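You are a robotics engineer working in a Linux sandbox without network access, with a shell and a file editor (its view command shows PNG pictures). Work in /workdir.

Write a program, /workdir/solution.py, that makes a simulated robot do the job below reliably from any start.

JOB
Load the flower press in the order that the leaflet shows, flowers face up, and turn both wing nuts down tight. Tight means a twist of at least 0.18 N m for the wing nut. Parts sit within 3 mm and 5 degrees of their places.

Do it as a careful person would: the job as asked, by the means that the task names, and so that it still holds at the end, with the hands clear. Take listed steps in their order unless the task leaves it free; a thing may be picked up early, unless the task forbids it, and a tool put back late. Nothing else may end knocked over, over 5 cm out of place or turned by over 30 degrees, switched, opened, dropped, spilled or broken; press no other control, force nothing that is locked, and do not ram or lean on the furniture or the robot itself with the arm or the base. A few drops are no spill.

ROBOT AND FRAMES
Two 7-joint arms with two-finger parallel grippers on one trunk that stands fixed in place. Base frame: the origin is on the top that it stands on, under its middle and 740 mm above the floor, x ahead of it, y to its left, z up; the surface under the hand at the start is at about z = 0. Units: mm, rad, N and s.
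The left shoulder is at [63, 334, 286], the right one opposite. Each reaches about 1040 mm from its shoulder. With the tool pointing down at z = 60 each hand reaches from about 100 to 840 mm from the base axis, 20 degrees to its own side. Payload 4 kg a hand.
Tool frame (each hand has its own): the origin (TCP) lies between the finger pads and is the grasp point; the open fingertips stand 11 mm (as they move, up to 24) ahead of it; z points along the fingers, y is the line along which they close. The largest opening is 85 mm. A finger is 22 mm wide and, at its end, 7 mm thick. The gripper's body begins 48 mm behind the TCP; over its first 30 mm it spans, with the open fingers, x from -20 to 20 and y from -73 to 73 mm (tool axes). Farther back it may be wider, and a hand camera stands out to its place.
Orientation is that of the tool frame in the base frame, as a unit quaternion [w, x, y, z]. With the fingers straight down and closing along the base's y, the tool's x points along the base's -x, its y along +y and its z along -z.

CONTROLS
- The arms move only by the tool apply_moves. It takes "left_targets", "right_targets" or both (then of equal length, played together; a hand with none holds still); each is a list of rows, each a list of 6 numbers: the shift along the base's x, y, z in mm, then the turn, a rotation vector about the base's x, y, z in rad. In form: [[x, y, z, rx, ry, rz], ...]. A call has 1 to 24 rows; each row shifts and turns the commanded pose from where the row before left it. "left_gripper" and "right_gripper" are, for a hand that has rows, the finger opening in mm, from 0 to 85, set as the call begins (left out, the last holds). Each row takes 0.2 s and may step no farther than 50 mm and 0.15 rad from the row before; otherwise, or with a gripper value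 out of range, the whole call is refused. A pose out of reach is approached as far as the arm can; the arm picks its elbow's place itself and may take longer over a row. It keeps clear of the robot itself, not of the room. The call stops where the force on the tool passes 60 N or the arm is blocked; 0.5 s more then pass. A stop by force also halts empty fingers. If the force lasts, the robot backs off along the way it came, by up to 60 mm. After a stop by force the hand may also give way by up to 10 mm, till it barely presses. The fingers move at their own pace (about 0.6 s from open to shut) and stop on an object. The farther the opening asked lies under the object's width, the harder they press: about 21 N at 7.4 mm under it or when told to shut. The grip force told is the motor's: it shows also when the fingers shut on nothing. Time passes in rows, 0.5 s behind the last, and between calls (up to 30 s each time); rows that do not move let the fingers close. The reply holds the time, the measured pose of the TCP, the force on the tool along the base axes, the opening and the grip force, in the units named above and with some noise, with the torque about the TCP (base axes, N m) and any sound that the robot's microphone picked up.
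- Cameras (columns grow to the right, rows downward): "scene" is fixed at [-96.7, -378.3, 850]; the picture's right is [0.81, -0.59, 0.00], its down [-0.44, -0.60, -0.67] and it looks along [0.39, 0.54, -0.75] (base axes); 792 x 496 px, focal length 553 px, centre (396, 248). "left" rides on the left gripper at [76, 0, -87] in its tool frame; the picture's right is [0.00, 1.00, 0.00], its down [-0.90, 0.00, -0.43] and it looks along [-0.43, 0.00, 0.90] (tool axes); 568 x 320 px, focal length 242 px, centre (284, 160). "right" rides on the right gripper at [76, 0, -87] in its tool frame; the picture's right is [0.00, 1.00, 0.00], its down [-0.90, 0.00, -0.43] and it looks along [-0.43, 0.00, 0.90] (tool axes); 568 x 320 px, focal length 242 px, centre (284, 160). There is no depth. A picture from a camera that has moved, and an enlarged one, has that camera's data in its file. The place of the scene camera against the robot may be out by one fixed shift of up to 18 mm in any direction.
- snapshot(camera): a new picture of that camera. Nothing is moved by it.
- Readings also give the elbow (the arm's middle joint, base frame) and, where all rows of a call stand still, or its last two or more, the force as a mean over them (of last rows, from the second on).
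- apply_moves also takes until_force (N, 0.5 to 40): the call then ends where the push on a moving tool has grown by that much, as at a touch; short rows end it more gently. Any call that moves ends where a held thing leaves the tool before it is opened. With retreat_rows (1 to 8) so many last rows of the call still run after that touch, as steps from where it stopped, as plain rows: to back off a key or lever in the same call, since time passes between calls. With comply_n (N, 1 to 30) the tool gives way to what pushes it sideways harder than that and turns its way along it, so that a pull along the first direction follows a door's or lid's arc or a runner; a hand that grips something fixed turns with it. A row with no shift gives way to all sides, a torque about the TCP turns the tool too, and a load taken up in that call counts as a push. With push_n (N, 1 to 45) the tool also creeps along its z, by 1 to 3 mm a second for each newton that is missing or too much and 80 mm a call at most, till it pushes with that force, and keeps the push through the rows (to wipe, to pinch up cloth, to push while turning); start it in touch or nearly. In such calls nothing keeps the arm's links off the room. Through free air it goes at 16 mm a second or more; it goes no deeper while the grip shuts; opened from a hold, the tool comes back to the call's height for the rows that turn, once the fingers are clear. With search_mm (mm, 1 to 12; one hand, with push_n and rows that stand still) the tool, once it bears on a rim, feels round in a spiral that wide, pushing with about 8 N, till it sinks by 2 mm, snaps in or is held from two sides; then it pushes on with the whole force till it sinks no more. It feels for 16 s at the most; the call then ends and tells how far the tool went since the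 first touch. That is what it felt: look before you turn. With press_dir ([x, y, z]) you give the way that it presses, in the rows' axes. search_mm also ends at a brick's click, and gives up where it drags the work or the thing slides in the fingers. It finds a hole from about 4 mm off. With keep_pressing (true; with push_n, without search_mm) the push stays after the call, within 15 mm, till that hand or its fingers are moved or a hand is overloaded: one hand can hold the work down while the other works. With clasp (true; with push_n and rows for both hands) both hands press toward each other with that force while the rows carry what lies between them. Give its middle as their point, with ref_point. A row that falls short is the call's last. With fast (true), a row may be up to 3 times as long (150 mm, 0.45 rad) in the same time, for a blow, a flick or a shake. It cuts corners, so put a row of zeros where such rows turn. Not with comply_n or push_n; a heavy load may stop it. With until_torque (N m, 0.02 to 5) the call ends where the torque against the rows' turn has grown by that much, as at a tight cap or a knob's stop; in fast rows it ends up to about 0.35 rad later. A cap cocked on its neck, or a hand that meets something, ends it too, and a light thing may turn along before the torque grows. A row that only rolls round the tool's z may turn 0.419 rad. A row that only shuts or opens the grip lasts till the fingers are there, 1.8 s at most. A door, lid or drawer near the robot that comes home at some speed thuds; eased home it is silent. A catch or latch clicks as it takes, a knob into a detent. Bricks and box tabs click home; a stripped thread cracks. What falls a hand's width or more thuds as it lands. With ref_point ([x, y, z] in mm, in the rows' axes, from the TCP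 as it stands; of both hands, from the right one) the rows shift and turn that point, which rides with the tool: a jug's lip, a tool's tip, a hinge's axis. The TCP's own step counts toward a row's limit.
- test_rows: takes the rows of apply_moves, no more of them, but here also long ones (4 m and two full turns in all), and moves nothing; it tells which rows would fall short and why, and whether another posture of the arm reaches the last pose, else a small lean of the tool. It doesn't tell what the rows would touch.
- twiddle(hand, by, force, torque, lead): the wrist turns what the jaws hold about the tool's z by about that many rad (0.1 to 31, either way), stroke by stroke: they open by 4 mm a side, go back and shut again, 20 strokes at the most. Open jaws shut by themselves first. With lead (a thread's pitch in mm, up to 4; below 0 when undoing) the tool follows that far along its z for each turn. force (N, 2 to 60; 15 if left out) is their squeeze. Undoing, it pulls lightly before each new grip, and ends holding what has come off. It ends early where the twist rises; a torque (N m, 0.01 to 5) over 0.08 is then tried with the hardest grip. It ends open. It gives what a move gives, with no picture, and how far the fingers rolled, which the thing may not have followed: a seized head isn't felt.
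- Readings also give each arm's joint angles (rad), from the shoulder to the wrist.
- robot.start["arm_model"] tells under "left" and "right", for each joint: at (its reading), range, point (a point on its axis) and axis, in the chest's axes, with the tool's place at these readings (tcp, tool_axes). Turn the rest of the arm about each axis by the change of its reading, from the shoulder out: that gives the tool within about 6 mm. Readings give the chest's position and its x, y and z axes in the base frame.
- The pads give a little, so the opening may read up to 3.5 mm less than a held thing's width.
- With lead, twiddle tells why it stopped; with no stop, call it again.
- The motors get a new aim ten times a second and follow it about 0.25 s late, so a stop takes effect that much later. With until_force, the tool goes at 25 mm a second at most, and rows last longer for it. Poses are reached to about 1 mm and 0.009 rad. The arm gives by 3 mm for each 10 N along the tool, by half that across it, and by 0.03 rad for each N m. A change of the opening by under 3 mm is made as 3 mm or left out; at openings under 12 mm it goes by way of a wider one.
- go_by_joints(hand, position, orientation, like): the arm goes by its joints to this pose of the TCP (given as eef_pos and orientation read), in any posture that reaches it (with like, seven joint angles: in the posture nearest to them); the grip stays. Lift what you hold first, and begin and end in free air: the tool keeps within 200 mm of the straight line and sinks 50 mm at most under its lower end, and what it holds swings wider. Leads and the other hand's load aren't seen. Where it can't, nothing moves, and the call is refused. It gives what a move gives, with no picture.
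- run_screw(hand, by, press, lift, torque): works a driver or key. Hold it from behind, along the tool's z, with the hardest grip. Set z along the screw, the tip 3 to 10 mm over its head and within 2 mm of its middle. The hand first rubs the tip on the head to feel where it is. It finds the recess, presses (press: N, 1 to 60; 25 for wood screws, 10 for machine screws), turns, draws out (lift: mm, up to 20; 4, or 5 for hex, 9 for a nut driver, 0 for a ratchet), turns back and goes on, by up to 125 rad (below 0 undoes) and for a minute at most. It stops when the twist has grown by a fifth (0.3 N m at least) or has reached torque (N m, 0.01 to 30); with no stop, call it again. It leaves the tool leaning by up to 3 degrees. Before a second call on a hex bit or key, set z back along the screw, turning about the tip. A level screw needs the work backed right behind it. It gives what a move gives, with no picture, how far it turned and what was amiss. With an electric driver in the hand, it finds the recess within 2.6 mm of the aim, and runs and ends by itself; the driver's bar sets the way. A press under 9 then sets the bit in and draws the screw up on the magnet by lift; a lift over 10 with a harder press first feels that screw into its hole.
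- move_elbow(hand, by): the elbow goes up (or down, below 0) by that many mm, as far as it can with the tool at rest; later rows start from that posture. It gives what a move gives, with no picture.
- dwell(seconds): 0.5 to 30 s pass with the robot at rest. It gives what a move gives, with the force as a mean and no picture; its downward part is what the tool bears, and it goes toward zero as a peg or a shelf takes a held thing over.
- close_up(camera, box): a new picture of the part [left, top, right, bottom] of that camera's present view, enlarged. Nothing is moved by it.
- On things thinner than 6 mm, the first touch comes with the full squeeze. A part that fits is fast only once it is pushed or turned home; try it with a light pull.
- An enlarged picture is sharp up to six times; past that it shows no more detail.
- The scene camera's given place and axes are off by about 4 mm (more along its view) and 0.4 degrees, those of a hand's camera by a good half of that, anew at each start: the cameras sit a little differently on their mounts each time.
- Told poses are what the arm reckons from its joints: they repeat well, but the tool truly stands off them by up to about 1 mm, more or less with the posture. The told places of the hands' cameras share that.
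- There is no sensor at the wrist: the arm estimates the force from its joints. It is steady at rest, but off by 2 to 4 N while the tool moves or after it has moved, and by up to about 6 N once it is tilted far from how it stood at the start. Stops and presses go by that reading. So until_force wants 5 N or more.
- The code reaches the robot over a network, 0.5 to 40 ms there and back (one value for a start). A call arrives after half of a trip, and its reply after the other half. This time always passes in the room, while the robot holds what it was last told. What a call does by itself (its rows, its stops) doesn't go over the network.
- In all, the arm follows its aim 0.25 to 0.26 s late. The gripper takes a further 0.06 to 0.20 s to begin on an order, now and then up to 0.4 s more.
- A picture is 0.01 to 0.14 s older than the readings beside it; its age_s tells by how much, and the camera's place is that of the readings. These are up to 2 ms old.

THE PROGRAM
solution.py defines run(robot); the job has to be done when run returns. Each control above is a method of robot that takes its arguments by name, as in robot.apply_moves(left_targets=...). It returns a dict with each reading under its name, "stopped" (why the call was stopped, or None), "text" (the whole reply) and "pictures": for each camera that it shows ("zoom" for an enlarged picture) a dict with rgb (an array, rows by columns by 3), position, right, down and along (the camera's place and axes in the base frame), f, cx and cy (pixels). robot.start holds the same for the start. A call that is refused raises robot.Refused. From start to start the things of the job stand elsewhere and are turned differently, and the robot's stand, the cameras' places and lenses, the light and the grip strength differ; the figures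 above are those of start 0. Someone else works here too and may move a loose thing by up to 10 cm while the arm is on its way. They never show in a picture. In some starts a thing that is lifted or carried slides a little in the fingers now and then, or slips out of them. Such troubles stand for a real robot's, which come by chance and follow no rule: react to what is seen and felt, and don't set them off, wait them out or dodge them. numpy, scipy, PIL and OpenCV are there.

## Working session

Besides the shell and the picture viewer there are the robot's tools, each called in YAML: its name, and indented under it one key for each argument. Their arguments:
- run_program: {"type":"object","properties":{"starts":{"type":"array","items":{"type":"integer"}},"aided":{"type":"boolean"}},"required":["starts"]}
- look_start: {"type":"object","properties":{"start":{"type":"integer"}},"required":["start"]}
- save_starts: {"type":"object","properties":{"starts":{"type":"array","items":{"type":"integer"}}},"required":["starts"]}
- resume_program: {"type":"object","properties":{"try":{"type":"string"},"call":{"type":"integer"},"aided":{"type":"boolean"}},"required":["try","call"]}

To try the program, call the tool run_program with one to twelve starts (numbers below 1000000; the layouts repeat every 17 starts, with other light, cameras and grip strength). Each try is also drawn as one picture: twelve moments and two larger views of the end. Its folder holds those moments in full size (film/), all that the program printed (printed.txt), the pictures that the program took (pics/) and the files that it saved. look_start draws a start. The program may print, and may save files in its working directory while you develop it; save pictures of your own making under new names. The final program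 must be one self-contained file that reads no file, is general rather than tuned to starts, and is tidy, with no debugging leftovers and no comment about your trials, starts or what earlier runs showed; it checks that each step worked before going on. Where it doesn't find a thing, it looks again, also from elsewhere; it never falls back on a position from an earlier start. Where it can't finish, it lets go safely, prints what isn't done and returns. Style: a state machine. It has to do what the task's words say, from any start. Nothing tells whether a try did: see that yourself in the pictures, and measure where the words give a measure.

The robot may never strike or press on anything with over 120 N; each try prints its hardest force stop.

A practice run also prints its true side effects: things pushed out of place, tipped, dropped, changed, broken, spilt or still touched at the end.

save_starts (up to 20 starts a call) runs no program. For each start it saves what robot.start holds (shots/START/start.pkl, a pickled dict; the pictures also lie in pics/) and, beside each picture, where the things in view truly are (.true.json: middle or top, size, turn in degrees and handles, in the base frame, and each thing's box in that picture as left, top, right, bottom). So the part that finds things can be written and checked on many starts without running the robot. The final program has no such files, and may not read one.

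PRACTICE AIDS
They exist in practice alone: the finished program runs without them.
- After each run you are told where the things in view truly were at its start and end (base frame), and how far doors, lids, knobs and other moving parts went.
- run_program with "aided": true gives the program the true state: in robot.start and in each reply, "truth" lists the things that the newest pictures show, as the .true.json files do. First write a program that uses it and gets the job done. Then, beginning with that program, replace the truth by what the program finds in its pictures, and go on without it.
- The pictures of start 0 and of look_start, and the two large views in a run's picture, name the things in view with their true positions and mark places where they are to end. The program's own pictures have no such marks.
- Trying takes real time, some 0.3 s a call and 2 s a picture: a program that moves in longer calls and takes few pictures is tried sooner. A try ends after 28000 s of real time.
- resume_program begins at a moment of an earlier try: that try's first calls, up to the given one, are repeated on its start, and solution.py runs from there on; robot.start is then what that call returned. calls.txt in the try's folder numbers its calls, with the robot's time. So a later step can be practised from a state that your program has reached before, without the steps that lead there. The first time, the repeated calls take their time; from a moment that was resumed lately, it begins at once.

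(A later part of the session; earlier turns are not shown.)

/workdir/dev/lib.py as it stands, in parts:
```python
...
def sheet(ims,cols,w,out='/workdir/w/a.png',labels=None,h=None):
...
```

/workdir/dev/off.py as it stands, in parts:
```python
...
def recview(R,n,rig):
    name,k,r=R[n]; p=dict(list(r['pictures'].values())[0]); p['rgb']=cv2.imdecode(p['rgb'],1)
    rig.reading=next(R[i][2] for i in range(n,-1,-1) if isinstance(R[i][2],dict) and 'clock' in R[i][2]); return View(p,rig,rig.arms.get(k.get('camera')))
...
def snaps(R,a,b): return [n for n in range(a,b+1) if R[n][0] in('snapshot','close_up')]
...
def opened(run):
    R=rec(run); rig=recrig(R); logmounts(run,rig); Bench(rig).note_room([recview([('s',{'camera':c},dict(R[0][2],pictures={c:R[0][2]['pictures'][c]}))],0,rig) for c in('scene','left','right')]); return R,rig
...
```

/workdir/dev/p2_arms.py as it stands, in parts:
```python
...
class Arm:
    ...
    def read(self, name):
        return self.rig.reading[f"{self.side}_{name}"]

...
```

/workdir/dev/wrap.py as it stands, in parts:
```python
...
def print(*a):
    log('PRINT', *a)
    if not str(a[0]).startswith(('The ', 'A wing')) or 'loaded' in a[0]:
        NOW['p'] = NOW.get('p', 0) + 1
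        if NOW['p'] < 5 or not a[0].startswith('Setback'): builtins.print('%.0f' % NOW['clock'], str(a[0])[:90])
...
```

```bash
cd /workdir; cat dev/p5b_fit.py dev/p5c_shape.py; cat dev/off.py dev/drop3.py
```

```text
# ---------------------------------------------------------------------------------------------
# Measuring poses by edges
# ---------------------------------------------------------------------------------------------

# How far a pose may be off its first guess: the shift and the turn, in the part's own axes.
ON_TABLE = (10, 10, 0.3, 0.001, 0.001, 0.1)
UNMOVED = (1, 1, 0.3, 0.001, 0.001, 0.008)
ON_POSTS = (3, 3, 3, 0.01, 0.01, 0.03)
ANYHOW = (10, 10, 8, 0.12, 0.12, 0.1)
IN_HAND = (8, 1.5, 5, 0.01, 0.15, 0.02)
MOUNT_SPREAD = (3, 3, 3, 0.005, 0.005, 0.005)


@dataclass
class Outline:
    """Points of a part's upper edges, the outward normals there, and the height of the walls below."""
    points: np.ndarray
    normals: np.ndarray
    wall: float
    colour: str


def circle(count):
    angles = (np.arange(count) + 0.5) * 2 * np.pi / count
    return np.c_[np.cos(angles), np.sin(angles), np.zeros(count)]


def outline_of(kind):
    length, width, _ = kind.half
    points, normals = [], []
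    for side in (-1, 1):
        along = grid(np.linspace(4 - length, length - 4, 48), (side * width,), (kind.height,))
        across = grid((side * length,), np.linspace(3 - width, width - 3, 24), (kind.height,))
        points += [along, across]
        normals += [np.tile((0, side, 0), (len(along), 1)), np.tile((side, 0, 0), (len(across), 1))]
        if kind.hole:
            points.append(circle(20) * kind.hole + (side * POST_X, 0, kind.height))
            normals.append(-circle(20))
    return Outline(np.vstack(points), np.vstack(normals), kind.height, kind.colour)


def trace(view, outline, pose, camera, reach):
    """Find an outline's edges within some mm of where they are expected.

    Returns how many of its points the picture covers, and for those with an edge: the points,
    the edge's pixels, its normals in the picture and its uncertainty in pixels.
    """
    def project(points):
        return view.project(apply(pose, points), camera)

    eye = apply(inverse(pose), camera[:3, 3])
    wall_shows = np.sum((eye - outline.points) * outline.normals, axis=1) > 0
    wall = np.linalg.norm(project(outline.points) - project(outline.points - (0, 0, outline.wall)), axis=1)
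    points = outline.points - np.outer(wall_shows, (0, 0, outline.wall))
    pixels = project(points)
    across = (project(points + np.cross(outline.normals, (0, 0, 1))) - pixels)[:, ::-1] * (1, -1)
    across /= np.linalg.norm(across, axis=1, keepdims=True) + 1e-9
    across *= np.sign(np.sum(across * (project(points + outline.normals) - pixels), axis=1, keepdims=True))
    wall *= wall_shows * np.abs(np.sum(across * (pixels - project(outline.points)), axis=1)) / (wall + 1e-9)

    span = max(2.0, reach * view.focal / np.median(np.linalg.norm(eye - points, axis=1)))
    offsets = np.arange(-np.ceil(span) - 3, np.ceil(span) + 3.1, 0.5)
    lines = pixels[:, None] + across[:, None] * offsets[:, None]
    covered = view.shows(lines)[:, np.abs(offsets) <= 3].all(axis=1)
    colour = sum(view.sample(view.rgb, lines + across[:, None, ::-1] * (side, -side)) for side in (-1, 0, 1)) / 3
    tones = view.sample(view.tones, lines)
    contrast = np.where(wall[:, None] > 1.5, 150 * np.linalg.norm(tones[:, 4:, :2] - tones[:, :-4, :2], axis=2),
                        np.linalg.norm(colour[:, 4:] - colour[:, :-4], axis=2))
    middle, spread = np.array(COLOURS[outline.colour])
    own = np.exp(-np.sum(((tones - middle) / spread)[..., :2] ** 2, axis=2) / 12)
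    own = np.maximum(own, view.sample(np.float32(view.labels == LABEL[outline.colour]), lines))
    merit = (np.sqrt(contrast[:, 4:-4]) * np.minimum(own[:, :-12], own[:, 1:-11] + 0.3) * view.shows(lines)[:, 6:-6]
             * np.exp(-0.5 * (offsets[6:-6] / span) ** 2))
    peaks = (contrast[:, 4:-4] >= contrast[:, 3:-5]) & (contrast[:, 4:-4] > contrast[:, 5:-3])
    best = np.argmax(merit * peaks, axis=1)
    rows = np.arange(len(points))
    found = covered & ((merit * peaks)[rows, best] > 1.8)
    before, peak, after = (contrast[rows, best + 4 + step] for step in (-1, 0, 1))
    offset = offsets[best + 6] + 0.25 * (after - before) / np.maximum(2 * peak - before - after, 1e-6)
    doubt = 0.35 + np.minimum(wall, 2.5) * 0.5 + 4 / np.maximum(peak, 1)
    return covered.sum(), (points[found], (pixels + across * offset[:, None])[found], across[found], doubt[found])


@dataclass
class Fit:
    pose: np.ndarray
    support: float
    doubt: float = 0.0
    mount: np.ndarray = None

    @property
    def sound(self):
        return self.support > 0.6 and self.doubt < 0.8


def firmest(fit):
    return fit.support


def fit_edges(views, outline, guess, spread, reach=8.0, calibrate=False):
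    """The pose that best explains the edges in some pictures; on request also the camera's mount."""
    spread = np.r_[spread, MOUNT_SPREAD if calibrate else ()]
    state = np.zeros(len(spread))

    def cameras(state):
        return [view.pose @ nudge(state[6:]) if calibrate else view.pose for view in views]

    def misses(state, edges):
        pose = guess @ nudge(state[:6])
        return np.concatenate([np.sum((view.project(apply(pose, points), camera) - pixels) * across, axis=1) / doubt
                               for view, camera, (points, pixels, across, doubt) in zip(views, cameras(state), edges)])

    for stage in (reach, reach / 2, 2.0, 1.0):
        covered, edges = zip(*[trace(view, outline, guess @ nudge(state[:6]), camera, stage)
                               for view, camera in zip(views, cameras(state))])
        for tolerance in (4 * stage, 2 * stage, max(stage, 1.5), max(stage / 2, 1.5)):
            miss = misses(state, edges)
            slopes = np.transpose([(misses(state + step * 1e-3, edges) - miss) / 1e-3 for step in np.diag(spread)])
            weights = 0.25 / (1 + (miss / tolerance) ** 2) ** 2
            firmness = slopes.T @ (slopes * weights[:, None]) + np.eye(len(spread))
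            state -= spread * np.linalg.solve(firmness, slopes.T @ (weights * miss) + state / spread)
    hits = np.split(np.abs(misses(state, edges)) < 3, np.cumsum([len(points) for points, *_ in edges]))
    support = min([hit.sum() / count for hit, count in zip(hits, covered) if count > 30], default=0.0)
    doubt = (spread * np.sqrt(np.diag(np.linalg.inv(firmness))))[:2].max()
    mount = views[0].arm.mount @ nudge(state[6:]) if calibrate else None
    return Fit(guess @ nudge(state[:6]), support, doubt, mount)


# ---------------------------------------------------------------------------------------------
# Measuring poses by silhouettes
# ---------------------------------------------------------------------------------------------

@dataclass
class Shape:
    """Convex solids to paint in order (1 the thing, -1 its ground, 0 either), and what tells the two apart."""
    coats: list
    evidence: Callable

    def paint(self, view, pose):
        canvas = np.zeros(view.free.shape, np.int8)
        for solid, value in self.coats:
            pixels = np.clip(view.project(apply(pose, solid)), -9000, 9000)
            cv2.fillConvexPoly(canvas, cv2.convexHull(np.int32(pixels * 16)), value, shift=4)
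        return canvas


def drum(radius, *heights):
    return np.vstack([circle(20) * radius + (0, 0, height) for height in heights])


def wing(side, margin):
    profile = np.array([(7.5, 2), (13.8, 4.9), (19.1, 11.7), (19.2, 18.4), (17.8, 20.6), (11.3, 21.2), (5.8, 9.4)])
    profile = profile + margin * np.sign(profile - profile.mean(axis=0))
    return np.array([(side * x, y, z) for x, z in profile for y in (-1.65 - margin, 1.65 + margin)])


def yellower(view, ground):
    """Brass is yellower than what it lies on, or else it glares."""
    glare = (view.rgb[..., :2].min(axis=2) > 245) & (view.rgb[..., 2] < view.rgb[..., 1] - 12)
    brassier = (brassiness(view.tones) - brassiness(ground) - 0.22) / 0.1
    return np.where(glare, 1.0, np.maximum((ground[1] - view.tones[..., 1] - 0.26) / 0.12, brassier))


def whiter(view, ground):
    warmth, ground_warmth = view.tones[..., 0] - view.tones[..., 1], ground[0] - ground[1]
    return np.minimum((ground_warmth + 0.35) / 2 - warmth, view.tones[..., 2] - ground[2] + 0.45) / 0.08


def warm(view, _ground):
    return (view.tones[..., 0] - view.tones[..., 1] - 0.42) / 0.2


def layer_shape(kind):
    own = [LABEL[colour] for colour in (kind.colour, kind.marks) if colour]
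    thing = Thing(kind, np.eye(4))
    return Shape([(thing.solid(7), -1), (thing.solid(), 1)], lambda view, _: 2.0 * np.isin(view.labels, own) - 1)


def marks_shape(kind):
    """The flowers or doilies on a layer's face."""
    def marked(view, _ground):
        return 2.0 * cv2.morphologyEx(np.uint8(view.labels == LABEL[kind.marks]), cv2.MORPH_CLOSE, np.ones((7, 7))) - 1

    discs = [(drum(0.3 * kind.width, kind.height) + (x, 0, 0), 1) for x in kind.spots]
    return Shape([(border(kind, -3, kind.height), -1)] + discs, marked)


def loaded_press_shape():
    base, board = Thing(BASE, np.eye(4)), Thing(BOARD, shift(0, 0, STACK_TOP - BOARD.height))
    return Shape([(np.vstack([base.solid(6), board.solid(6)]), -1), (np.vstack([base.solid(), board.solid()]), 0),
                  (base.solid(), 1), (board.solid(), 1)], warm)


NUT_SHAPE = Shape([(drum(13.5, 0, 9), -1), (wing(-1, 2.5), -1), (wing(1, 2.5), -1), (drum(10.5, 0, 3), 1),
                   (drum(7.5, 0, 10.5), 1), (wing(-1, 0), 1), (wing(1, 0), 1)], yellower)
POST_SHAPE = Shape([(drum(6.5, -4, 2), -1), (drum(POST_RADIUS, -20, -6), 0),
                    (np.vstack([drum(POST_RADIUS, -8, -1.2), drum(POST_RADIUS - 1, 0)]), 1)], whiter)
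PRESS_SHAPE = loaded_press_shape()


def climb(merit, moves):
    """The numbers, near zero, with the highest merit; they are sought by ever finer moves."""
    state = np.zeros(moves.shape[1])
    best = merit(state)
    for _ in range(5):
        for _ in range(12):
            before = state
            for move in (*moves, *-moves):
                if (value := merit(state + move)) > best:
                    state, best = state + move, value
            if state is before:
                break
            while (value := merit(2 * state - before)) > best:
                before, state, best = state, 2 * state - before, value
        moves = moves / 2
    return state


def fit_shape(views, shape, guesses, steps):
    """The pose, near the best of some guesses, whose silhouette agrees most with the pictures."""
    evidence = []
    for view in views:
        ground = view.tones[(shape.paint(view, guesses[0]) < 0) & (view.free > 0)]
        ground = np.median(ground, axis=0) if len(ground) else np.zeros(3)
        evidence.append(np.float32(np.clip(shape.evidence(view, ground), -1, 1) * view.free))

    def merit(pose):
        canvases = [shape.paint(view, pose) for view in views]
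        return sum(seen[canvas > 0].sum() - seen[canvas < 0].clip(0).sum() for canvas, seen in zip(canvases, evidence))

    def support(view, seen):
        canvas = shape.paint(view, pose) * view.free
        return min(np.sum(seen[canvas == value]) * value / max(np.sum(canvas == value), 100) for value in (1, -1))

    guess = max(guesses, key=merit)
    moves = np.diag(np.float64(steps))
    eye = apply(inverse(guess), np.mean([view.pose[:3, 3] for view in views], axis=0))
    moves[2, :3] = steps[2] * eye / np.linalg.norm(eye)
    pose = guess @ nudge(climb(lambda state: merit(guess @ nudge(state)), moves[np.nonzero(steps)]))
    return Fit(pose, (1 + min(map(support, views, evidence))) / 2)


def nut_poses(middle):
    """How a nut can lie with its middle near a point: upright, and on its side."""
    return [[flat_pose(*middle + step, yaw) @ turn(roll, 0, 0) @ shift(0, 0, -NUT_MIDDLE)
             for yaw in yaws for step in grid((-3, 0, 3), (-3, 0, 3), (0,))]
            for roll, yaws in ((0.0, HALF_TURN[::2]), (TOPPLED, 2 * HALF_TURN))]


def measure_nut(views, around):
    """The pose of the nut that lies nearest to a point, however it lies."""
    firmness, pull = np.eye(3) * 1e-4, np.asarray(around) * 1e-4
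    for view in views:
        rays = gold_patches(view, around[2])
        if not rays:
            return Fit(shift(*around), 0.0)
        eye = view.pose[:3, 3]
        ray = max(rays, key=lambda ray: ray @ (around - eye))
        across = np.eye(3) - np.outer(ray, ray)
        firmness, pull = firmness + across, pull + across @ eye
    upright, lying = nut_poses(np.linalg.solve(firmness, pull))
    fit = fit_shape(views, NUT_SHAPE, upright, (1.5, 1.5, 1.5, 0, 0, 0.1))
    others = [fit_shape(views, NUT_SHAPE, guesses, (1.5, 1.5, 1.5, 0.15, 0.15, 0.15)) for guesses in (upright, lying)]
    return max([fit] + others, key=lambda each: each.support + 0.03 * (each is fit))


def measure_layer(views, thing, spread=ANYHOW):
    """The pose of a card or board; its silhouette helps where the edges are not found near the guess."""
    outline = outline_of(thing.kind)
    fit = fit_edges(views, outline, thing.pose, spread)
    if fit.support > 0.75:
        return fit
    rough = fit_shape(views, layer_shape(thing.kind), [thing.pose], np.multiply(spread, 0.6))
    return max(fit, fit_edges(views, outline, rough.pose, spread, 4.0), key=firmest)


def measure_fallen_layer(views, thing):
    """The pose of a layer that may lie much higher and more askew than it seemed, as on the posts' tops."""
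    kind, level = thing.kind, flat_pose(*thing.place[:2], 0, heading(thing.pose))
    guesses = [level @ shift(*step) @ turn(roll, 0, 0) for roll in (-0.7, -0.35, 0, 0.35, 0.7)
               for step in grid(range(-72, 73, 18), range(-20, 21, 10), range(0, 61, 15))]
    shapes = [layer_shape(kind)] + [marks_shape(kind)] * bool(kind.spots)
    roughs = [fit_shape(views, shape, guesses, np.multiply(ANYHOW, 0.6)).pose for shape in shapes]
    return max((fit_edges(views, outline_of(kind), rough, ANYHOW, 4.0) for rough in roughs), key=firmest)


def settle_nut(views, fit):
    """A nut that is measured about upright on the table stands exactly so."""
    if tilt(fit.pose) > 0.35 or abs(fit.pose[2, 3]) > 6:
        return fit
    guesses = [flat_pose(*fit.pose[:2, 3] + step, 0, heading(fit.pose)) for step in grid(*[(-2, 0, 2)] * 2)]
    return fit_shape(views, NUT_SHAPE, guesses, (1, 1, 0, 0, 0, 0.06))


def settle_layer(views, kind, fit):
    """A layer that is measured about level with the table or with a rest lies exactly so."""
    for level in (0.0, REST_HEIGHT):
        if tilt(fit.pose) < LEVEL and -3.0 < fit.pose[2, 3] - level < 4.3:
            flat = fit_edges(views, outline_of(kind), flat_pose(*fit.pose[:2, 3], level, heading(fit.pose)),
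                             ON_TABLE, 3.0)
            return Fit(flat_pose(*flat.pose[:2, 3], level, heading(flat.pose)), fit.support, fit.doubt)
    return fit
exec(open('/workdir/dev/lib.py').read())
import os,types,time,json
exec(compile(''.join(open(f).read() for f in sorted(glob.glob('/workdir/dev/p[1-8]*_*.py'))),'parts','exec'))
RUNS=['014_start9','014_start4']+['015_start%d'%i for i in(0,12,1000,15,2,7,16,5)]
KINDS={k.name:k for k in LAYERS+(BASE,NUT)}
def exact(run): return run+'/../'+run
def open_run(run):
    S=pickle.load(open(f'/workdir/runs/{run}/shots.pkl','rb')); n=int(run.split('start')[1])
    rig=Rig(types.SimpleNamespace(start=pickle.load(open(f'/workdir/shots/{n if os.path.exists(f"/workdir/shots/{n}") else n%17}/start.pkl','rb'))))
    return S,rig
def view(p,rig):
    p['rgb']=cv2.imdecode(p['png'],1); rig.reading=p['state']
    v=View(p,rig,rig.arms.get(p['cam'])); v.tag=p['tag']; v.truth=p['truth']; del p['rgb']; return v
def things(truth):
    out=[]
    for t in truth or []:
        if t['name'] in KINDS:
            th=Thing(KINDS[t['name']],flat_pose(*t['centre'][:2],t['centre'][2]-t['size'][2]/2-(.5 if t['size'][2]%2 else 0),np.radians(t['yaw']))); th.tilt=t['tilt']; out.append(th)
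    return out
PAL=np.array([(70,90,130),(230,230,230),(0,180,0),(255,100,180),(130,0,255),(200,90,0),(240,220,120),(255,255,0),(0,0,0)])
def labelpic(v): return PAL[v.labels]*(0.35+.65*v.free[...,None])
def layout_truth(n):
    tr={}
    for f in sorted(glob.glob(f'/workdir/shots/{n%17}/pics/*.true.json')):
        for t in json.load(open(f))['things']: tr[t['name'],tuple(t['centre'])]=t
    return list(tr.values())
def drawfit(v,outline,pose,k=3):
    im=cv2.resize(v.rgb,None,fx=k,fy=k,interpolation=cv2.INTER_CUBIC).clip(0,255).astype('u1'); n,(P,U,A,D)=trace(v,outline,pose,v.pose,1.0)
    for u in v.project(apply(pose,outline.points)): cv2.circle(im,tuple(np.int32((u+.5)*k)),1,(0,0,255),-1)
    m=np.sum((v.project(apply(pose,P))-U)*A,1)/D
    for u,mm in zip(U,m): cv2.circle(im,tuple(np.int32((u+.5)*k)),2,(0,255,0) if abs(mm)<2 else (255,0,0),-1)
    return im
def calibrate(S,rig,verbose=False):
    for h,a in rig.arms.items():
        V=[view(p,rig) for p in S if p['tag']=='calib' and p['cam']==h]
        if not V: continue
        T=[t for v in V for t in things(v.truth)]; b=[t for t in T if t.kind is BASE][0]; top=max([t.place[2]+t.kind.height for t in T if np.linalg.norm(t.place[:2]-b.place[:2])<8])
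        if top>17: V=[v.without(apply(b.pose,grid((-95,95),(-27,27),(16,top)))) if 0 else v for v in V]
        t0=time.time(); F=fit_edges(V,outline_of(BASE),b.pose,ON_TABLE,calibrate=True); a.mount=F.mount
        if verbose: print(h,'top',top,'sup %.2f'%F.support,'base',difference(F.pose,b.pose)*[1,1,1,57,57,57],'mount',difference(F.mount,CAMERA_MOUNT)*[1,1,1,1e3,1e3,1e3],'single',np.array([(inverse(F.pose)@fit_edges([v],outline_of(BASE),F.pose,(10,10,5,.001,.001,.1)).pose)[:3,3] for v in V]).T.round(1).tolist(),'%.1fs'%(time.time()-t0))
def drawshape(v,shape,pose,show=False):
    c=shape.paint(v,pose); im=v.rgb.copy()
    if show:
        g=np.median(v.tones[(c<0)&(v.free>0)],axis=0); im=np.dstack([127+127*np.clip(shape.evidence(v,g),-1,1)*v.free]*3)
    im[cv2.morphologyEx(np.uint8(c>0),cv2.MORPH_GRADIENT,np.ones((2,2)))>0]=(0,0,255); return im
def rec(run):
    R=pickle.load(open(glob.glob(f'/workdir/runs/{run}/rec.pkl')[0],'rb')); return R
def recview(R,n,rig):
    name,k,r=R[n]; p=dict(list(r['pictures'].values())[0]); p['rgb']=cv2.imdecode(p['rgb'],1)
    rig.reading=next(R[i][2] for i in range(n,-1,-1) if isinstance(R[i][2],dict) and 'clock' in R[i][2]); return View(p,rig,rig.arms.get(k.get('camera')))
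def recrig(R): return Rig(types.SimpleNamespace(start=R[0][2]))
def calls(run,a,b,side):
    R=rec(run); rig=recrig(R); arm=rig.arms[side]
    for n in range(a,b+1):
        name,k,r=R[n]
        if isinstance(r,str): print(n,name,r); continue
        if 'clock' in r: rig.reading=r
        rows=np.array(k.get(side+'_targets',[[0]*6])); 
        print(n,name,len(rows),rows.sum(0),{a:b for a,b in k.items() if 'targets' not in a and a not in('position','orientation','like')},'->',arm.pose[:3,3],'yaw %.2f'%heading(arm.pose),np.array(arm.read('joint angles')),'st %.1f'%arm.strain(arm.pose),[l[:170] for l in r['text'].split('\n') if not l.startswith(('left_','right_','chest','clock','picture'))])
def log(*a): pass
def snaps(R,a,b): return [n for n in range(a,b+1) if R[n][0] in('snapshot','close_up')]
def logmounts(run,rig):
    import re
    for l in open(f'/workdir/runs/{run}/log.txt'):
        if ' calibrate ' in l and 'STATE' not in l:
            d=np.array(re.findall(r'\[([^\]]*)\]',l)[1].split(),float)/[1,1,1,1e3,1e3,1e3]; rig.arms[l.split()[3]].mount=moved(CAMERA_MOUNT,d)
def opened(run):
    R=rec(run); rig=recrig(R); logmounts(run,rig); Bench(rig).note_room([recview([('s',{'camera':c},dict(R[0][2],pictures={c:R[0][2]['pictures'][c]}))],0,rig) for c in('scene','left','right')]); return R,rig
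def brief(run,a,b,side):
    R=rec(run); rig=recrig(R); arm=rig.arms[side]
    for n in range(a,b+1):
        name,k,r=R[n]
        if isinstance(r,str) or 'clock' not in r: continue
        rig.reading=r; rows=np.array(k.get(side+'_targets',[[0]*6])).sum(0)
        print(n,name[:6],rows[[2,5]],k.get(side+'_gripper',''),k.get('push_n',''),'%.1f'%r['clock'],arm.pose[:3,3].round(1),'yaw %.2f'%heading(arm.pose),'op',arm.opening,arm.read('wrist_force'),arm.read('moment')[2],(r['stopped'] or '')[:25])


# dev only: drop layers right over the press; no nuts
_bring_layer = Job.bring_layer; _choose = Job.choose
DROPPED = collections.Counter()
def bring_layer(self):
    key = self.bench.layers
    seed = int(abs(self.rig.robot.start['left_eef_pos'][0] * 10 + self.rig.robot.start['right_eef_pos'][1] * 1000))
    if key in np.random.default_rng(seed).permutation(6)[:4] and DROPPED[key] < 1:
        DROPPED[key] += 1
        rng = np.random.default_rng(seed + 1 + key)
        step = rng.uniform(-8, 8), rng.choice([-1, 1]) * rng.choice([3, 8, 14, 22, 32, 45]), rng.uniform(72, 98)
        s, above = easiest(self.arm, either_way(self.bench.press @ shift(*step) @ turn(0, 0, rng.uniform(-.06, .06))), self.hold, self.thing.kind)
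        if s < 1.5:
            self.arm.travel(raised(above, 20) @ self.hold, within=ROUGHLY)
            self.arm.reach(above @ self.hold)
            log('DROP', self.thing.kind.name, np.array(step))
            self.arm.command([[0, 0, 0, 0, 0, 0]] * 2, self.arm.opening + 4)
            self.arm.command([[0, 0, 15, 0, 0, 0]] * 2)
            self.arm.set_fingers(80)
            self.set_hold(None)
            raise Trouble('dropped on purpose')
    return _bring_layer(self)
def choose(self):
    return None if self.bench.layers == 6 else _choose(self)
Job.bring_layer, Job.choose = bring_layer, choose
```

```bash
cd /workdir; for s in 175 182 183; do echo "=== $s"; grep -v "STATE" runs/033_start$s/log.txt | awk '/DROP violet/{f=1} f' | cut -c1-230 | head -42; done
```

```text
=== 175
 173  214 DROP violet blotter [  0.85 -14.    73.09]
 176  217 PRINT Setback: dropped on purpose
 184  225 leaflet 0.76 [523.15 186.09]
 184  225 survey [323.34 128.27   0.31] ('vent', [285.0, 454.0], 1.0, True) ('felt', [373.0, 453.0], 1.0, True) ('dais', [317.0, -143.0], 1.0, True) ('top ', [543.0, -201.0], 1.0, True) ('wing', [177.0, 101.0], 0.92, True) ('wing'
 184  225 choose violet blotter [285.24 454.38  10.  ] False 3.08 left violet blotter 0 3.14 0.20 68
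 193  238 measure violet blotter 0.90 0.12 [285.56 455.6   12.  ] [88.5  0. ] False
 193  238 grip left violet blotter 0 3.14 0.20 68
 196  240 measure violet blotter 0.89 0.11 [285.11 455.51  12.  ] [88.66  0.  ] False
 199  243 down -0.40 0.67
 200  245 closed 53.90
 202  246 hold 0.92 0.20 0.91 [-0.83  0.63  0.24 -0.    0.   -0.  ]
 210  255 hold 0.91 0.20 1.09 [-0.22 -0.42 -0.8   0.    0.   -0.  ]
 220  270 handover -4.86 0.98
 232  285 hold 0.89 0.10 1.48 [-1.2  -0.94 -0.45 -0.   -0.01 -0.01]
 239  294 hold 0.93 0.08 1.11 [ 0.05  0.43  0.57 -0.    0.01 -0.  ]
 239  294 PRINT Setback: the violet blotter does not show its face
 241  297 spot [198.58  10.04  12.58] 1.57 0.22
 244  307 STOP apply_moves stopped in row 18 (right hand): the force on the tool changed by as much as was asked; the commanded pose now lies on the row's line, as far along as 
 253  316 leaflet 0.74 [517.  175.8]
 253  316 survey [323.34 128.27   0.31] ('vent', [196.0, -3.0], 1.0, True) ('felt', [374.0, 453.0], 1.0, True) ('dais', [316.0, -143.0], 1.0, True) ('top ', [544.0, -202.0], 1.0, True) ('wing', [178.0, 100.0], 0.97, True) ('wing',
 253  316 choose violet blotter [196.05  -2.64  10.  ] False 0.66 left violet blotter 0 3.14 0 68
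 264  332 measure violet blotter 0.92 0.13 [198.33 -16.15   0.  ] [89.86  0.  ] False
 264  332 grip left violet blotter 0 3.14 0 68
 267  334 measure violet blotter 0.91 0.13 [198.45 -16.11   0.  ] [89.85  0.  ] False
 269  337 down 0.77 1.02
 270  338 closed 53.90
 272  340 hold 0.92 0.20 1.35 [-0.18  0.39  0.45 -0.   -0.01  0.  ]
 281  352 hold 0.84 0.15 1.20 [-0.29 -0.18 -0.34  0.   -0.01  0.01]
 293  369 handover -0.34 1.22
 305  386 hold 0.88 0.13 1.73 [-1.08 -1.62  0.45 -0.    0.01 -0.  ]
 312  393 hold 0.90 0.09 1.07 [ 0.15  0.41  0.54 -0.    0.01 -0.  ]
 312  393 PRINT Setback: the violet blotter does not show its face
 314  395 spot [ 445.46 -282.88   11.71] 0.53 0.22
 317  408 STOP apply_moves stopped in row 18 (right hand): the force on the tool changed by as much as was asked; the commanded pose now lies on the row's line, as far along as 
 324  415 leaflet 0.85 [528.  175.6]
 324  415 survey [323.34 128.27   0.31] ('felt', [374.0, 452.0], 1.0, True) ('vent', [420.0, -297.0], 1.0, True) ('dais', [317.0, -143.0], 1.0, True) ('top ', [544.0, -202.0], 1.0, True) ('wing', [189.0, 195.0], 0.92, True) ('wing
 324  415 choose violet blotter [ 420.07 -297.48   10.  ] False 0.54 right violet blotter 0 0 0 68
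 332  426 measure violet blotter 0.97 0.09 [ 418.68 -297.42    0.  ] [29.88  0.  ] False
 332  426 grip right violet blotter 0 0 0 68
 335  428 measure violet blotter 0.91 0.09 [ 418.82 -297.7     0.  ] [29.94  0.  ] False
 339  432 down 0.07 0.70
 340  434 closed 53.90
=== 182
 163  200 DROP violet blotter [-2.86  3.   95.71]
 166  203 PRINT Setback: dropped on purpose
 173  211 leaflet 0.85 [514. 186.]
 173  211 survey [341.6  147.47   0.12] ('vent', [271.0, 411.0], 1.0, True) ('felt', [355.0, 440.0], 1.0, True) ('wing', [182.0, 64.0], 1.0, True) ('wing', [121.0, 43.0], 1.0, True) ('dais', [363.0, -150.0], 1.0, True) ('top ', [5
 173  211 choose violet blotter [271.34 411.43  10.  ] False 3.05 right violet blotter 0 0 0.35 68
 182  225 measure violet blotter 0.93 0.22 [271.71 413.78  12.  ] [108.26   0.  ] False
 182  225 grip right violet blotter 0 0 0.50 68
 185  227 measure violet blotter 0.92 0.21 [271.4  414.02  12.  ] [108.35   0.  ] False
 189  231 down 0.01 0.42
 190  232 closed 53.90
 192  234 hold 1.00 0.32 1.27 [-0.34  0.63  0.41 -0.    0.01 -0.  ]
 201  245 hold 1.00 0.31 1.79 [-0.07 -0.31 -1.11 -0.   -0.01  0.  ]
 210  258 handover -10.06 0.80
 222  273 hold 0.93 0.12 6.76 [ 0.23 -0.21 -6.34  0.   -0.   -0.  ]
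 231  284 hold 0.93 0.07 1.73 [ 0.02  0.22  0.73  0.    0.01 -0.  ]
 231  284 PRINT Setback: the violet blotter does not show its face
 232  285 spot [215.25 -30.66  18.55] 1.05 0.03
 235  297 STOP apply_moves stopped in row 19 (left hand): the force on the tool changed by as much as was asked; the commanded pose now lies on the row's line, as far along as t
 244  308 leaflet 0.84 [528. 166.]
 244  308 survey [341.6  147.47   0.12] ('vent', [208.0, -37.0], 1.0, True) ('felt', [356.0, 439.0], 1.0, True) ('wing', [182.0, 63.0], 1.0, True) ('wing', [122.0, 43.0], 1.0, True) ('dais', [362.0, -150.0], 1.0, True) ('top ', [5
 244  308 choose violet blotter [340.18 160.36  10.  ] True 3.61 right violet blotter 0 3.14 0 68
 252  322 leaflet 0.84 [527.   170.33]
 252  322 survey [341.6  147.47   0.12] ('vent', [207.0, -34.0], 1.0, True) ('felt', [356.0, 440.0], 1.0, True) ('wing', [182.0, 64.0], 1.0, True) ('dais', [366.0, -147.0], 1.0, True) ('top ', [588.0, -223.0], 0.96, True) ('wing',
 252  322 choose violet blotter [341.67 161.07  10.  ] True 4.80 left violet blotter 0 0 0 68
 260  334 leaflet 0.78 [515.  185.8]
 260  334 survey [341.6  147.47   0.12] ('vent', [207.0, -39.0], 1.0, True) ('felt', [357.0, 438.0], 1.0, True) ('wing', [121.0, 41.0], 1.0, True) ('wing', [183.0, 62.0], 1.0, True) ('dais', [363.0, -148.0], 1.0, True) ('top ', [5
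 260  334 choose violet blotter [339.85 160.36  10.  ] True 6.05 right violet blotter -12 3.14 0 68
 268  348 leaflet 0.84 [527.67 168.67]
 268  348 survey [341.6  147.47   0.12] ('vent', [207.0, -35.0], 1.0, True) ('felt', [356.0, 439.0], 1.0, True) ('wing', [121.0, 43.0], 1.0, True) ('wing', [179.0, 66.0], 1.0, True) ('dais', [363.0, -148.0], 1.0, True) ('top ', [5
 268  348 choose violet blotter [339.85 160.36  10.  ] True 7.21 right violet blotter 0 3.14 0 63
 276  361 leaflet 0.82 [515.  189.5]
 276  361 survey [341.6  147.47   0.12] ('vent', [207.0, -35.0], 1.0, True) ('felt', [355.0, 439.0], 1.0, True) ('wing', [121.0, 43.0], 1.0, True) ('wing', [181.0, 64.0], 1.0, True) ('dais', [364.0, -147.0], 1.0, True) ('top ', [5
 276  361 choose violet blotter [341.38 160.88  10.  ] True 8.27 left violet blotter 12 0 0 68
 284  374 leaflet 0.90 [513.67 182.67]
 284  374 survey [341.6  147.47   0.12] ('vent', [207.0, -37.0], 1.0, True) ('felt', [356.0, 439.0], 1.0, True) ('wing', [182.0, 62.0], 1.0, True) ('dais', [362.0, -149.0], 1.0, True) ('top ', [583.0, -224.0], 0.96, True) ('wing',
 284  374 choose violet blotter [339.85 160.36  10.  ] True 9.37 left violet blotter 0 0 0 63
 292  386 leaflet 0.88 [513.67 182.67]
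 292  386 survey [341.6  147.47   0.12] ('vent', [207.0, -38.0], 1.0, True) ('felt', [356.0, 438.0], 1.0, True) ('wing', [120.0, 40.0], 1.0, True) ('dais', [362.0, -149.0], 1.0, True) ('top ', [582.0, -224.0], 0.96, True) ('wing',
 292  386 choose violet blotter [343.11 161.22  10.  ] True 10.49 right violet blotter -24 3.14 0 59
 300  399 leaflet 0.85 [514. 182.]
 300  399 survey [341.6  147.47   0.12] ('vent', [207.0, -38.0], 1.0, True) ('felt', [356.0, 439.0], 1.0, True) ('wing', [182.0, 62.0], 1.0, True) ('wing', [122.0, 41.0], 1.0, True) ('dais', [363.0, -147.0], 0.98, True) ('top ', [
 300  399 choose violet blotter [340.18 160.36  10.  ] True 11.55 right violet blotter 12 0 0 68
=== 183
 107  133 DROP violet blotter [-2.77 -8.   83.2 ]
 110  136 PRINT Setback: dropped on purpose
 117  144 leaflet 0.82 [531.   109.22]
 117  144 survey [342.64  75.88  -0.27] ('felt', [408.0, 380.0], 1.0, True) ('vent', [253.0, -212.0], 1.0, True) ('dais', [165.0, -218.0], 1.0, True) ('top ', [351.0, -299.0], 0.98, True) ('wing', [127.0, 83.0], 0.94, True) ('wing
 117  144 choose violet blotter [ 252.6  -211.71   10.  ] False 2.69 left violet blotter 0 3.14 0.20 68
 127  160 measure violet blotter 1.00 0.11 [ 252.18 -212.94   12.  ] [94.57  0.  ] False
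 127  160 grip left violet blotter 0 3.14 0.20 68
 130  162 measure violet blotter 0.86 0.11 [ 252.5  -212.87   12.  ] [94.42  0.  ] False
 132  164 down 0.50 0.75
 133  166 closed 54.00
 135  167 hold 1.00 0.17 0.93 [-0.37 -0.54  0.2   0.    0.    0.  ]
 143  178 hold 0.94 0.19 0.43 [-0.42 -0.3  -0.24 -0.    0.   -0.  ]
 152  192 handover -5.03 0.74
 164  208 hold 0.98 0.14 2.50 [-2.38  0.88 -0.42 -0.   -0.01  0.  ]
 171  216 hold 0.97 0.21 7.92 [-0.77  0.53 -2.29  0.   -0.06 -0.01]
 171  216 PRINT Setback: the violet blotter does not show its face
 173  217 spot [451.68 -99.32  13.38] 1.57 0.11
 176  227 STOP apply_moves stopped in row 18 (right hand): the force on the tool changed by as much as was asked; the commanded pose now lies on the row's line, as far along as 
 185  237 leaflet 0.88 [535. 106.]
 185  237 survey [342.64  75.88  -0.27] ('felt', [408.0, 380.0], 1.0, True) ('vent', [451.0, -132.0], 1.0, True) ('dais', [165.0, -220.0], 1.0, True) ('top ', [352.0, -300.0], 1.0, True) ('wing', [128.0, 76.0], 0.97, True) ('wing'
 185  237 choose violet blotter [ 450.67 -132.24   10.  ] False 2.16 right violet blotter 0 3.14 0 68
 193  247 measure violet blotter 0.94 0.08 [ 452.65 -128.82    0.  ] [89.83  0.  ] False
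 193  247 grip right violet blotter 0 3.14 0 68
 196  249 measure violet blotter 0.94 0.07 [ 452.87 -128.98    0.  ] [89.77  0.  ] False
 198  251 down 0.67 0.96
 199  253 closed 54.00
 201  254 hold 0.94 0.21 1.47 [-0.2  -1.31  0.44 -0.   -0.01  0.  ]
 203  257 STOP apply_moves stopped in row 3 (right hand): the held thing left the tool; the commanded pose is now the measured one
 203  257 SOUND heard: thud
 203  257 PRINT Setback: the right hand stopped in row 3 (right hand): the held thing left the tool
 210  262 leaflet 0.85 [534.5 109.5]
 210  262 survey [342.64  75.88  -0.27] ('felt', [407.0, 380.0], 1.0, True) ('wing', [130.0, 80.0], 1.0, True) ('vent', [360.0, -132.0], 1.0, True) ('dais', [165.0, -220.0], 1.0, True) ('top ', [351.0, -302.0], 1.0, True) ('wing',
 210  262 choose violet blotter [359.68 -26.96  10.  ] False 1.88 right violet blotter -24 3.14 0 68
 217  270 measure violet blotter 0.93 0.14 [ 358.41 -131.61   10.74] [125.94   6.34] False
 217  270 grip right violet blotter 12 3.14 0.35 68
 220  273 measure violet blotter 0.85 0.10 [ 358.3  -131.37   10.49] [125.92   6.31] False
 222  275 down 0.18 0.86
 223  277 closed 54.00
 225  279 hold 0.96 0.24 1.98 [-0.93 -1.13  0.16  0.   -0.01 -0.01]
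 234  290 hold 0.99 0.24 1.78 [-0.63 -0.01 -1.5  -0.   -0.    0.  ]
 243  305 handover -21.56 1.02
 255  320 hold 0.99 0.15 2.23 [-0.94  1.98 -0.41  0.   -0.02 -0.  ]
```

```bash
cd /workdir; for s in 179 180; do echo "=== $s"; grep -v "STATE" runs/033_start$s/log.txt | awk '/DROP top/{f=1} f' | cut -c1-230 | head -30; done; cat dev/lib.py
```

```text
=== 179
 786  898 DROP top board [-4.05 32.   97.41]
 789  902 PRINT Setback: dropped on purpose
 794  905 leaflet 0.82 [536.33  85.33]
 794  905 survey [351.07  78.14   0.25] ('wing', [159.0, -35.0], 0.89, True) ('wing', [209.0, -66.0], 0.85, True) ('top ', [294.0, 63.0], 0.77, False)
 794  905 choose top board [294.34  62.8   10.  ] False 3.06 right top board 0 3.14 0 72
 801  914 fallen 0.84
 801  914 measure top board 0.84 0.24 [269.06  51.24  23.46] [107.75  53.02] False
 801  914 grip right top board 0 3.14 0 72
 806  921 PRINT Setback: the right hand falls short by 9 mm
 815  931 leaflet 0.83 [535.    86.17]
 815  931 survey [351.07  78.14   0.25] ('wing', [158.0, -38.0], 0.89, True) ('wing', [218.0, -64.0], 0.89, True) ('top ', [273.0, 36.0], 0.77, False)
 815  931 choose top board [272.94  35.93  10.  ] False 2.55 left top board 0 3.14 0 67
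 824  943 fallen 0.91
 824  943 measure top board 0.91 0.24 [269.16  51.88  23.68] [107.63  52.7 ] False
 824  943 grip left top board 0 3.14 0 72
 831  952 STOP apply_moves stopped in row 1 (left hand): the force on the tool passed its limit at 65 N (the readings are from after the stop); the commanded pose is now the mea
 831  952 PRINT Setback: the left hand stopped in row 1 (left hand): the force on the tool passed its limit at 65 N (the readings are from after the stop)
 839  962 leaflet 0.83 [535.5   85.67]
 839  962 survey [351.07  78.14   0.25] ('wing', [217.0, -63.0], 0.92, True) ('wing', [159.0, -36.0], 0.92, True) ('top ', [293.0, 61.0], 0.77, False)
 839  962 choose top board [293.43  61.47  10.  ] False 3.06 right top board 0 3.14 0 72
 846  970 fallen 0.87
 846  970 measure top board 0.87 0.22 [268.9   51.91  23.26] [107.67  52.92] False
 846  970 grip right top board -12 3.14 0 72
 851  977 STOP apply_moves stopped in row 1 (right hand): the force on the tool passed its limit at 61 N (the readings are from after the stop); the commanded pose is now the me
 851  977 PRINT Setback: the right hand stopped in row 1 (right hand): the force on the tool passed its limit at 61 N (the readings are from after the stop)
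 857  981 leaflet 0.86 [534.5   87.33]
 857  981 survey [351.07  78.14   0.25] ('wing', [157.0, -38.0], 0.89, True) ('wing', [209.0, -66.0], 0.85, True) ('top ', [295.0, 59.0], 0.76, False)
 857  981 choose top board [294.69  59.06  10.  ] False 3.09 right top board 0 3.14 0 72
 864  991 fallen 0.86
 864  991 measure top board 0.86 0.25 [269.1   51.91  23.29] [107.82  52.9 ] False
=== 180
 535  631 DROP top board [ -0.57 -22.    92.56]
 538  634 PRINT Setback: dropped on purpose
 545  642 leaflet 0.92 [529.2 181.7]
 545  642 survey [352.22 151.26   0.4 ] ('wing', [146.0, -12.0], 1.0, True) ('wing', [128.0, 188.0], 0.94, True) ('top ', [497.0, 132.0], 0.52, False) ('top ', [303.0, 137.0], 0.36, False)
 545  642 choose top board [497.31 131.82  10.  ] False 3.68 left top board 0 0 0 72
 554  654 measure top board 0.95 0.33 [466.56 180.13  24.81] [108.11  51.86] False
 554  654 grip left top board 24 3.14 0.65 72
 566  669 STOP apply_moves stopped in row 1 (left hand): the force on the tool passed its limit at 78 N (the readings are from after the stop); the commanded pose is now the mea
 566  669 PRINT Setback: the left hand stopped in row 1 (left hand): the force on the tool passed its limit at 78 N (the readings are from after the stop)
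 577  680 leaflet 0.97 [577.23 183.31]
 577  680 survey [352.22 151.26   0.4 ] ('wing', [151.0, -8.0], 1.0, True) ('wing', [127.0, 190.0], 1.0, True) ('top ', [471.0, 153.0], 0.53, False) ('top ', [342.0, 148.0], 0.39, True)
 577  680 choose top board [471.07 152.55  10.  ] False 1.76 left top board 0 0 0 72
 586  692 measure top board 0.96 0.26 [466.28 180.9   25.16] [108.27  52.21] False
 586  692 grip left top board 0 3.14 0.65 72
 599  709 STOP apply_moves stopped in row 1 (left hand): the arm was blocked (hand on something outside); the commanded pose is now the measured one
 599  709 PRINT Setback: the left hand stopped in row 1 (left hand): the arm was blocked (hand on something outside)
 610  721 leaflet 0.97 [576.69 184.37]
 610  721 survey [352.22 151.26   0.4 ] ('wing', [147.0, -10.0], 1.0, True) ('wing', [127.0, 190.0], 1.0, True) ('top ', [470.0, 155.0], 0.51, False) ('top ', [341.0, 147.0], 0.39, True)
 610  721 choose top board [470.02 155.37  10.  ] False 2.92 right top board 0 3.14 0 72
 617  731 measure top board 0.79 0.58 [473.09 169.64  29.2 ] [108.14  64.71] False
 617  731 grip right top board 24 0 0.65 72
 624  742 REFUSED go_by_joints it found no way there; nothing moved
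 624  742 PRINT Setback: the right hand has no way there: it found no way there; nothing moved
 630  749 leaflet 0.97 [577.3 186. ]
 630  749 survey [352.22 151.26   0.4 ] ('wing', [147.0, -11.0], 1.0, True) ('wing', [127.0, 188.0], 1.0, True) ('top ', [471.0, 174.0], 0.53, False) ('top ', [367.0, 242.0], 0.46, True) ('top ', [342.0, 148.0], 0.39, True)
 630  749 choose top board [367.12 241.9   10.  ] True 2.64 left top board 24 0 0 72
 633  756 choose top board [468.55 176.61  10.  ] False 4.30 right top board 0 3.14 0 67
 642  768 fallen 0.77
 642  768 measure top board 0.77 0.49 [471.83 176.97  26.42] [108.24  64.11] False
 642  768 grip right top board 24 0 0.65 72
import pickle,cv2,numpy as np,glob,sys
np.set_printoptions(precision=2,suppress=True,linewidth=200)
def load(run):
    S=pickle.load(open(glob.glob(f'/workdir/runs/{run}*/shots.pkl')[0],'rb'))
    for p in S: p['rgb']=cv2.imdecode(p['png'],1)
    return S
def sheet(ims,cols,w,out='/workdir/w/a.png',labels=None,h=None):
    h=h or int(w*320/568); R=[]
    for i,im in enumerate(ims):
        im=np.clip(im,0,255).astype('u1')
        if im.ndim==2: im=np.dstack([im]*3)
        k=min(w/im.shape[1],h/im.shape[0]); im=cv2.resize(im[:,:,::-1],None,fx=k,fy=k,interpolation=cv2.INTER_AREA if k<1 else cv2.INTER_CUBIC)
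        c=np.zeros((h,w,3),'u1'); c[:im.shape[0],:im.shape[1]]=im[:h,:w]
        if labels: cv2.putText(c,str(labels[i]),(4,14),0,.5,(0,0,255),1)
        R.append(c)
    while len(R)%cols: R.append(R[0]*0)
    cv2.imwrite(out,np.vstack([np.hstack(R[i:i+cols]) for i in range(0,len(R),cols)]))
def sub(f,a,b):
    f=glob.glob('/workdir/dev/'+f+'_*.py')[0]; s=open(f).read(); assert s.count(a)==1,(f,s.count(a),a); open(f,'w').write(s.replace(a,b))
```

```bash
cd /workdir; cat > w/t6.py <<'E'
exec(open('/workdir/dev/off.py').read())
ims=[];labs=[]
for run,a,b in (('033_start175',176,184),('033_start182',166,173),('033_start183',110,117),('033_start179',794,801),('033_start180',545,554)):
    R,rig=opened(run)
    for n in snaps(R,a,b)[-3:]:
        v=recview(R,n,rig); ims.append(v.rgb); labs.append(f'{run[4:]} {n}')
    tr=[t for n in range(a,b+1) if isinstance(R[n][2],dict) for t in (R[n][2].get('truth') or []) if t['name'] in ('violet blotter','top board')]
    print(run,{t['name']:(t['centre'],t['yaw'],t['tilt']) for t in tr})
sheet(ims,3,560,labels=labs)
E
python3 w/t6.py
```

```text
033_start175 {'violet blotter': ([333.0, 129.0, 47.0], -81.0, 96), 'top board': ([541.0, -204.0, 27.0], 110.0, 5)}
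033_start182 {'violet blotter': ([341.0, 143.0, 61.0], -76.0, 0), 'top board': ([585.0, -224.0, 25.0], -17.0, 8)}
033_start183 {'violet blotter': ([353.0, 75.0, 46.0], -79.0, 68), 'top board': ([350.0, -303.0, 26.0], -78.0, 5)}
033_start179 {'violet blotter': ([352.0, 79.0, 22.0], -76.0, 0), 'top board': ([265.0, 50.0, 20.0], -72.0, 127)}
033_start180 {'violet blotter': ([353.0, 152.0, 22.0], -75.0, 0), 'top board': ([462.0, 179.0, 20.0], -72.0, 127)}
```

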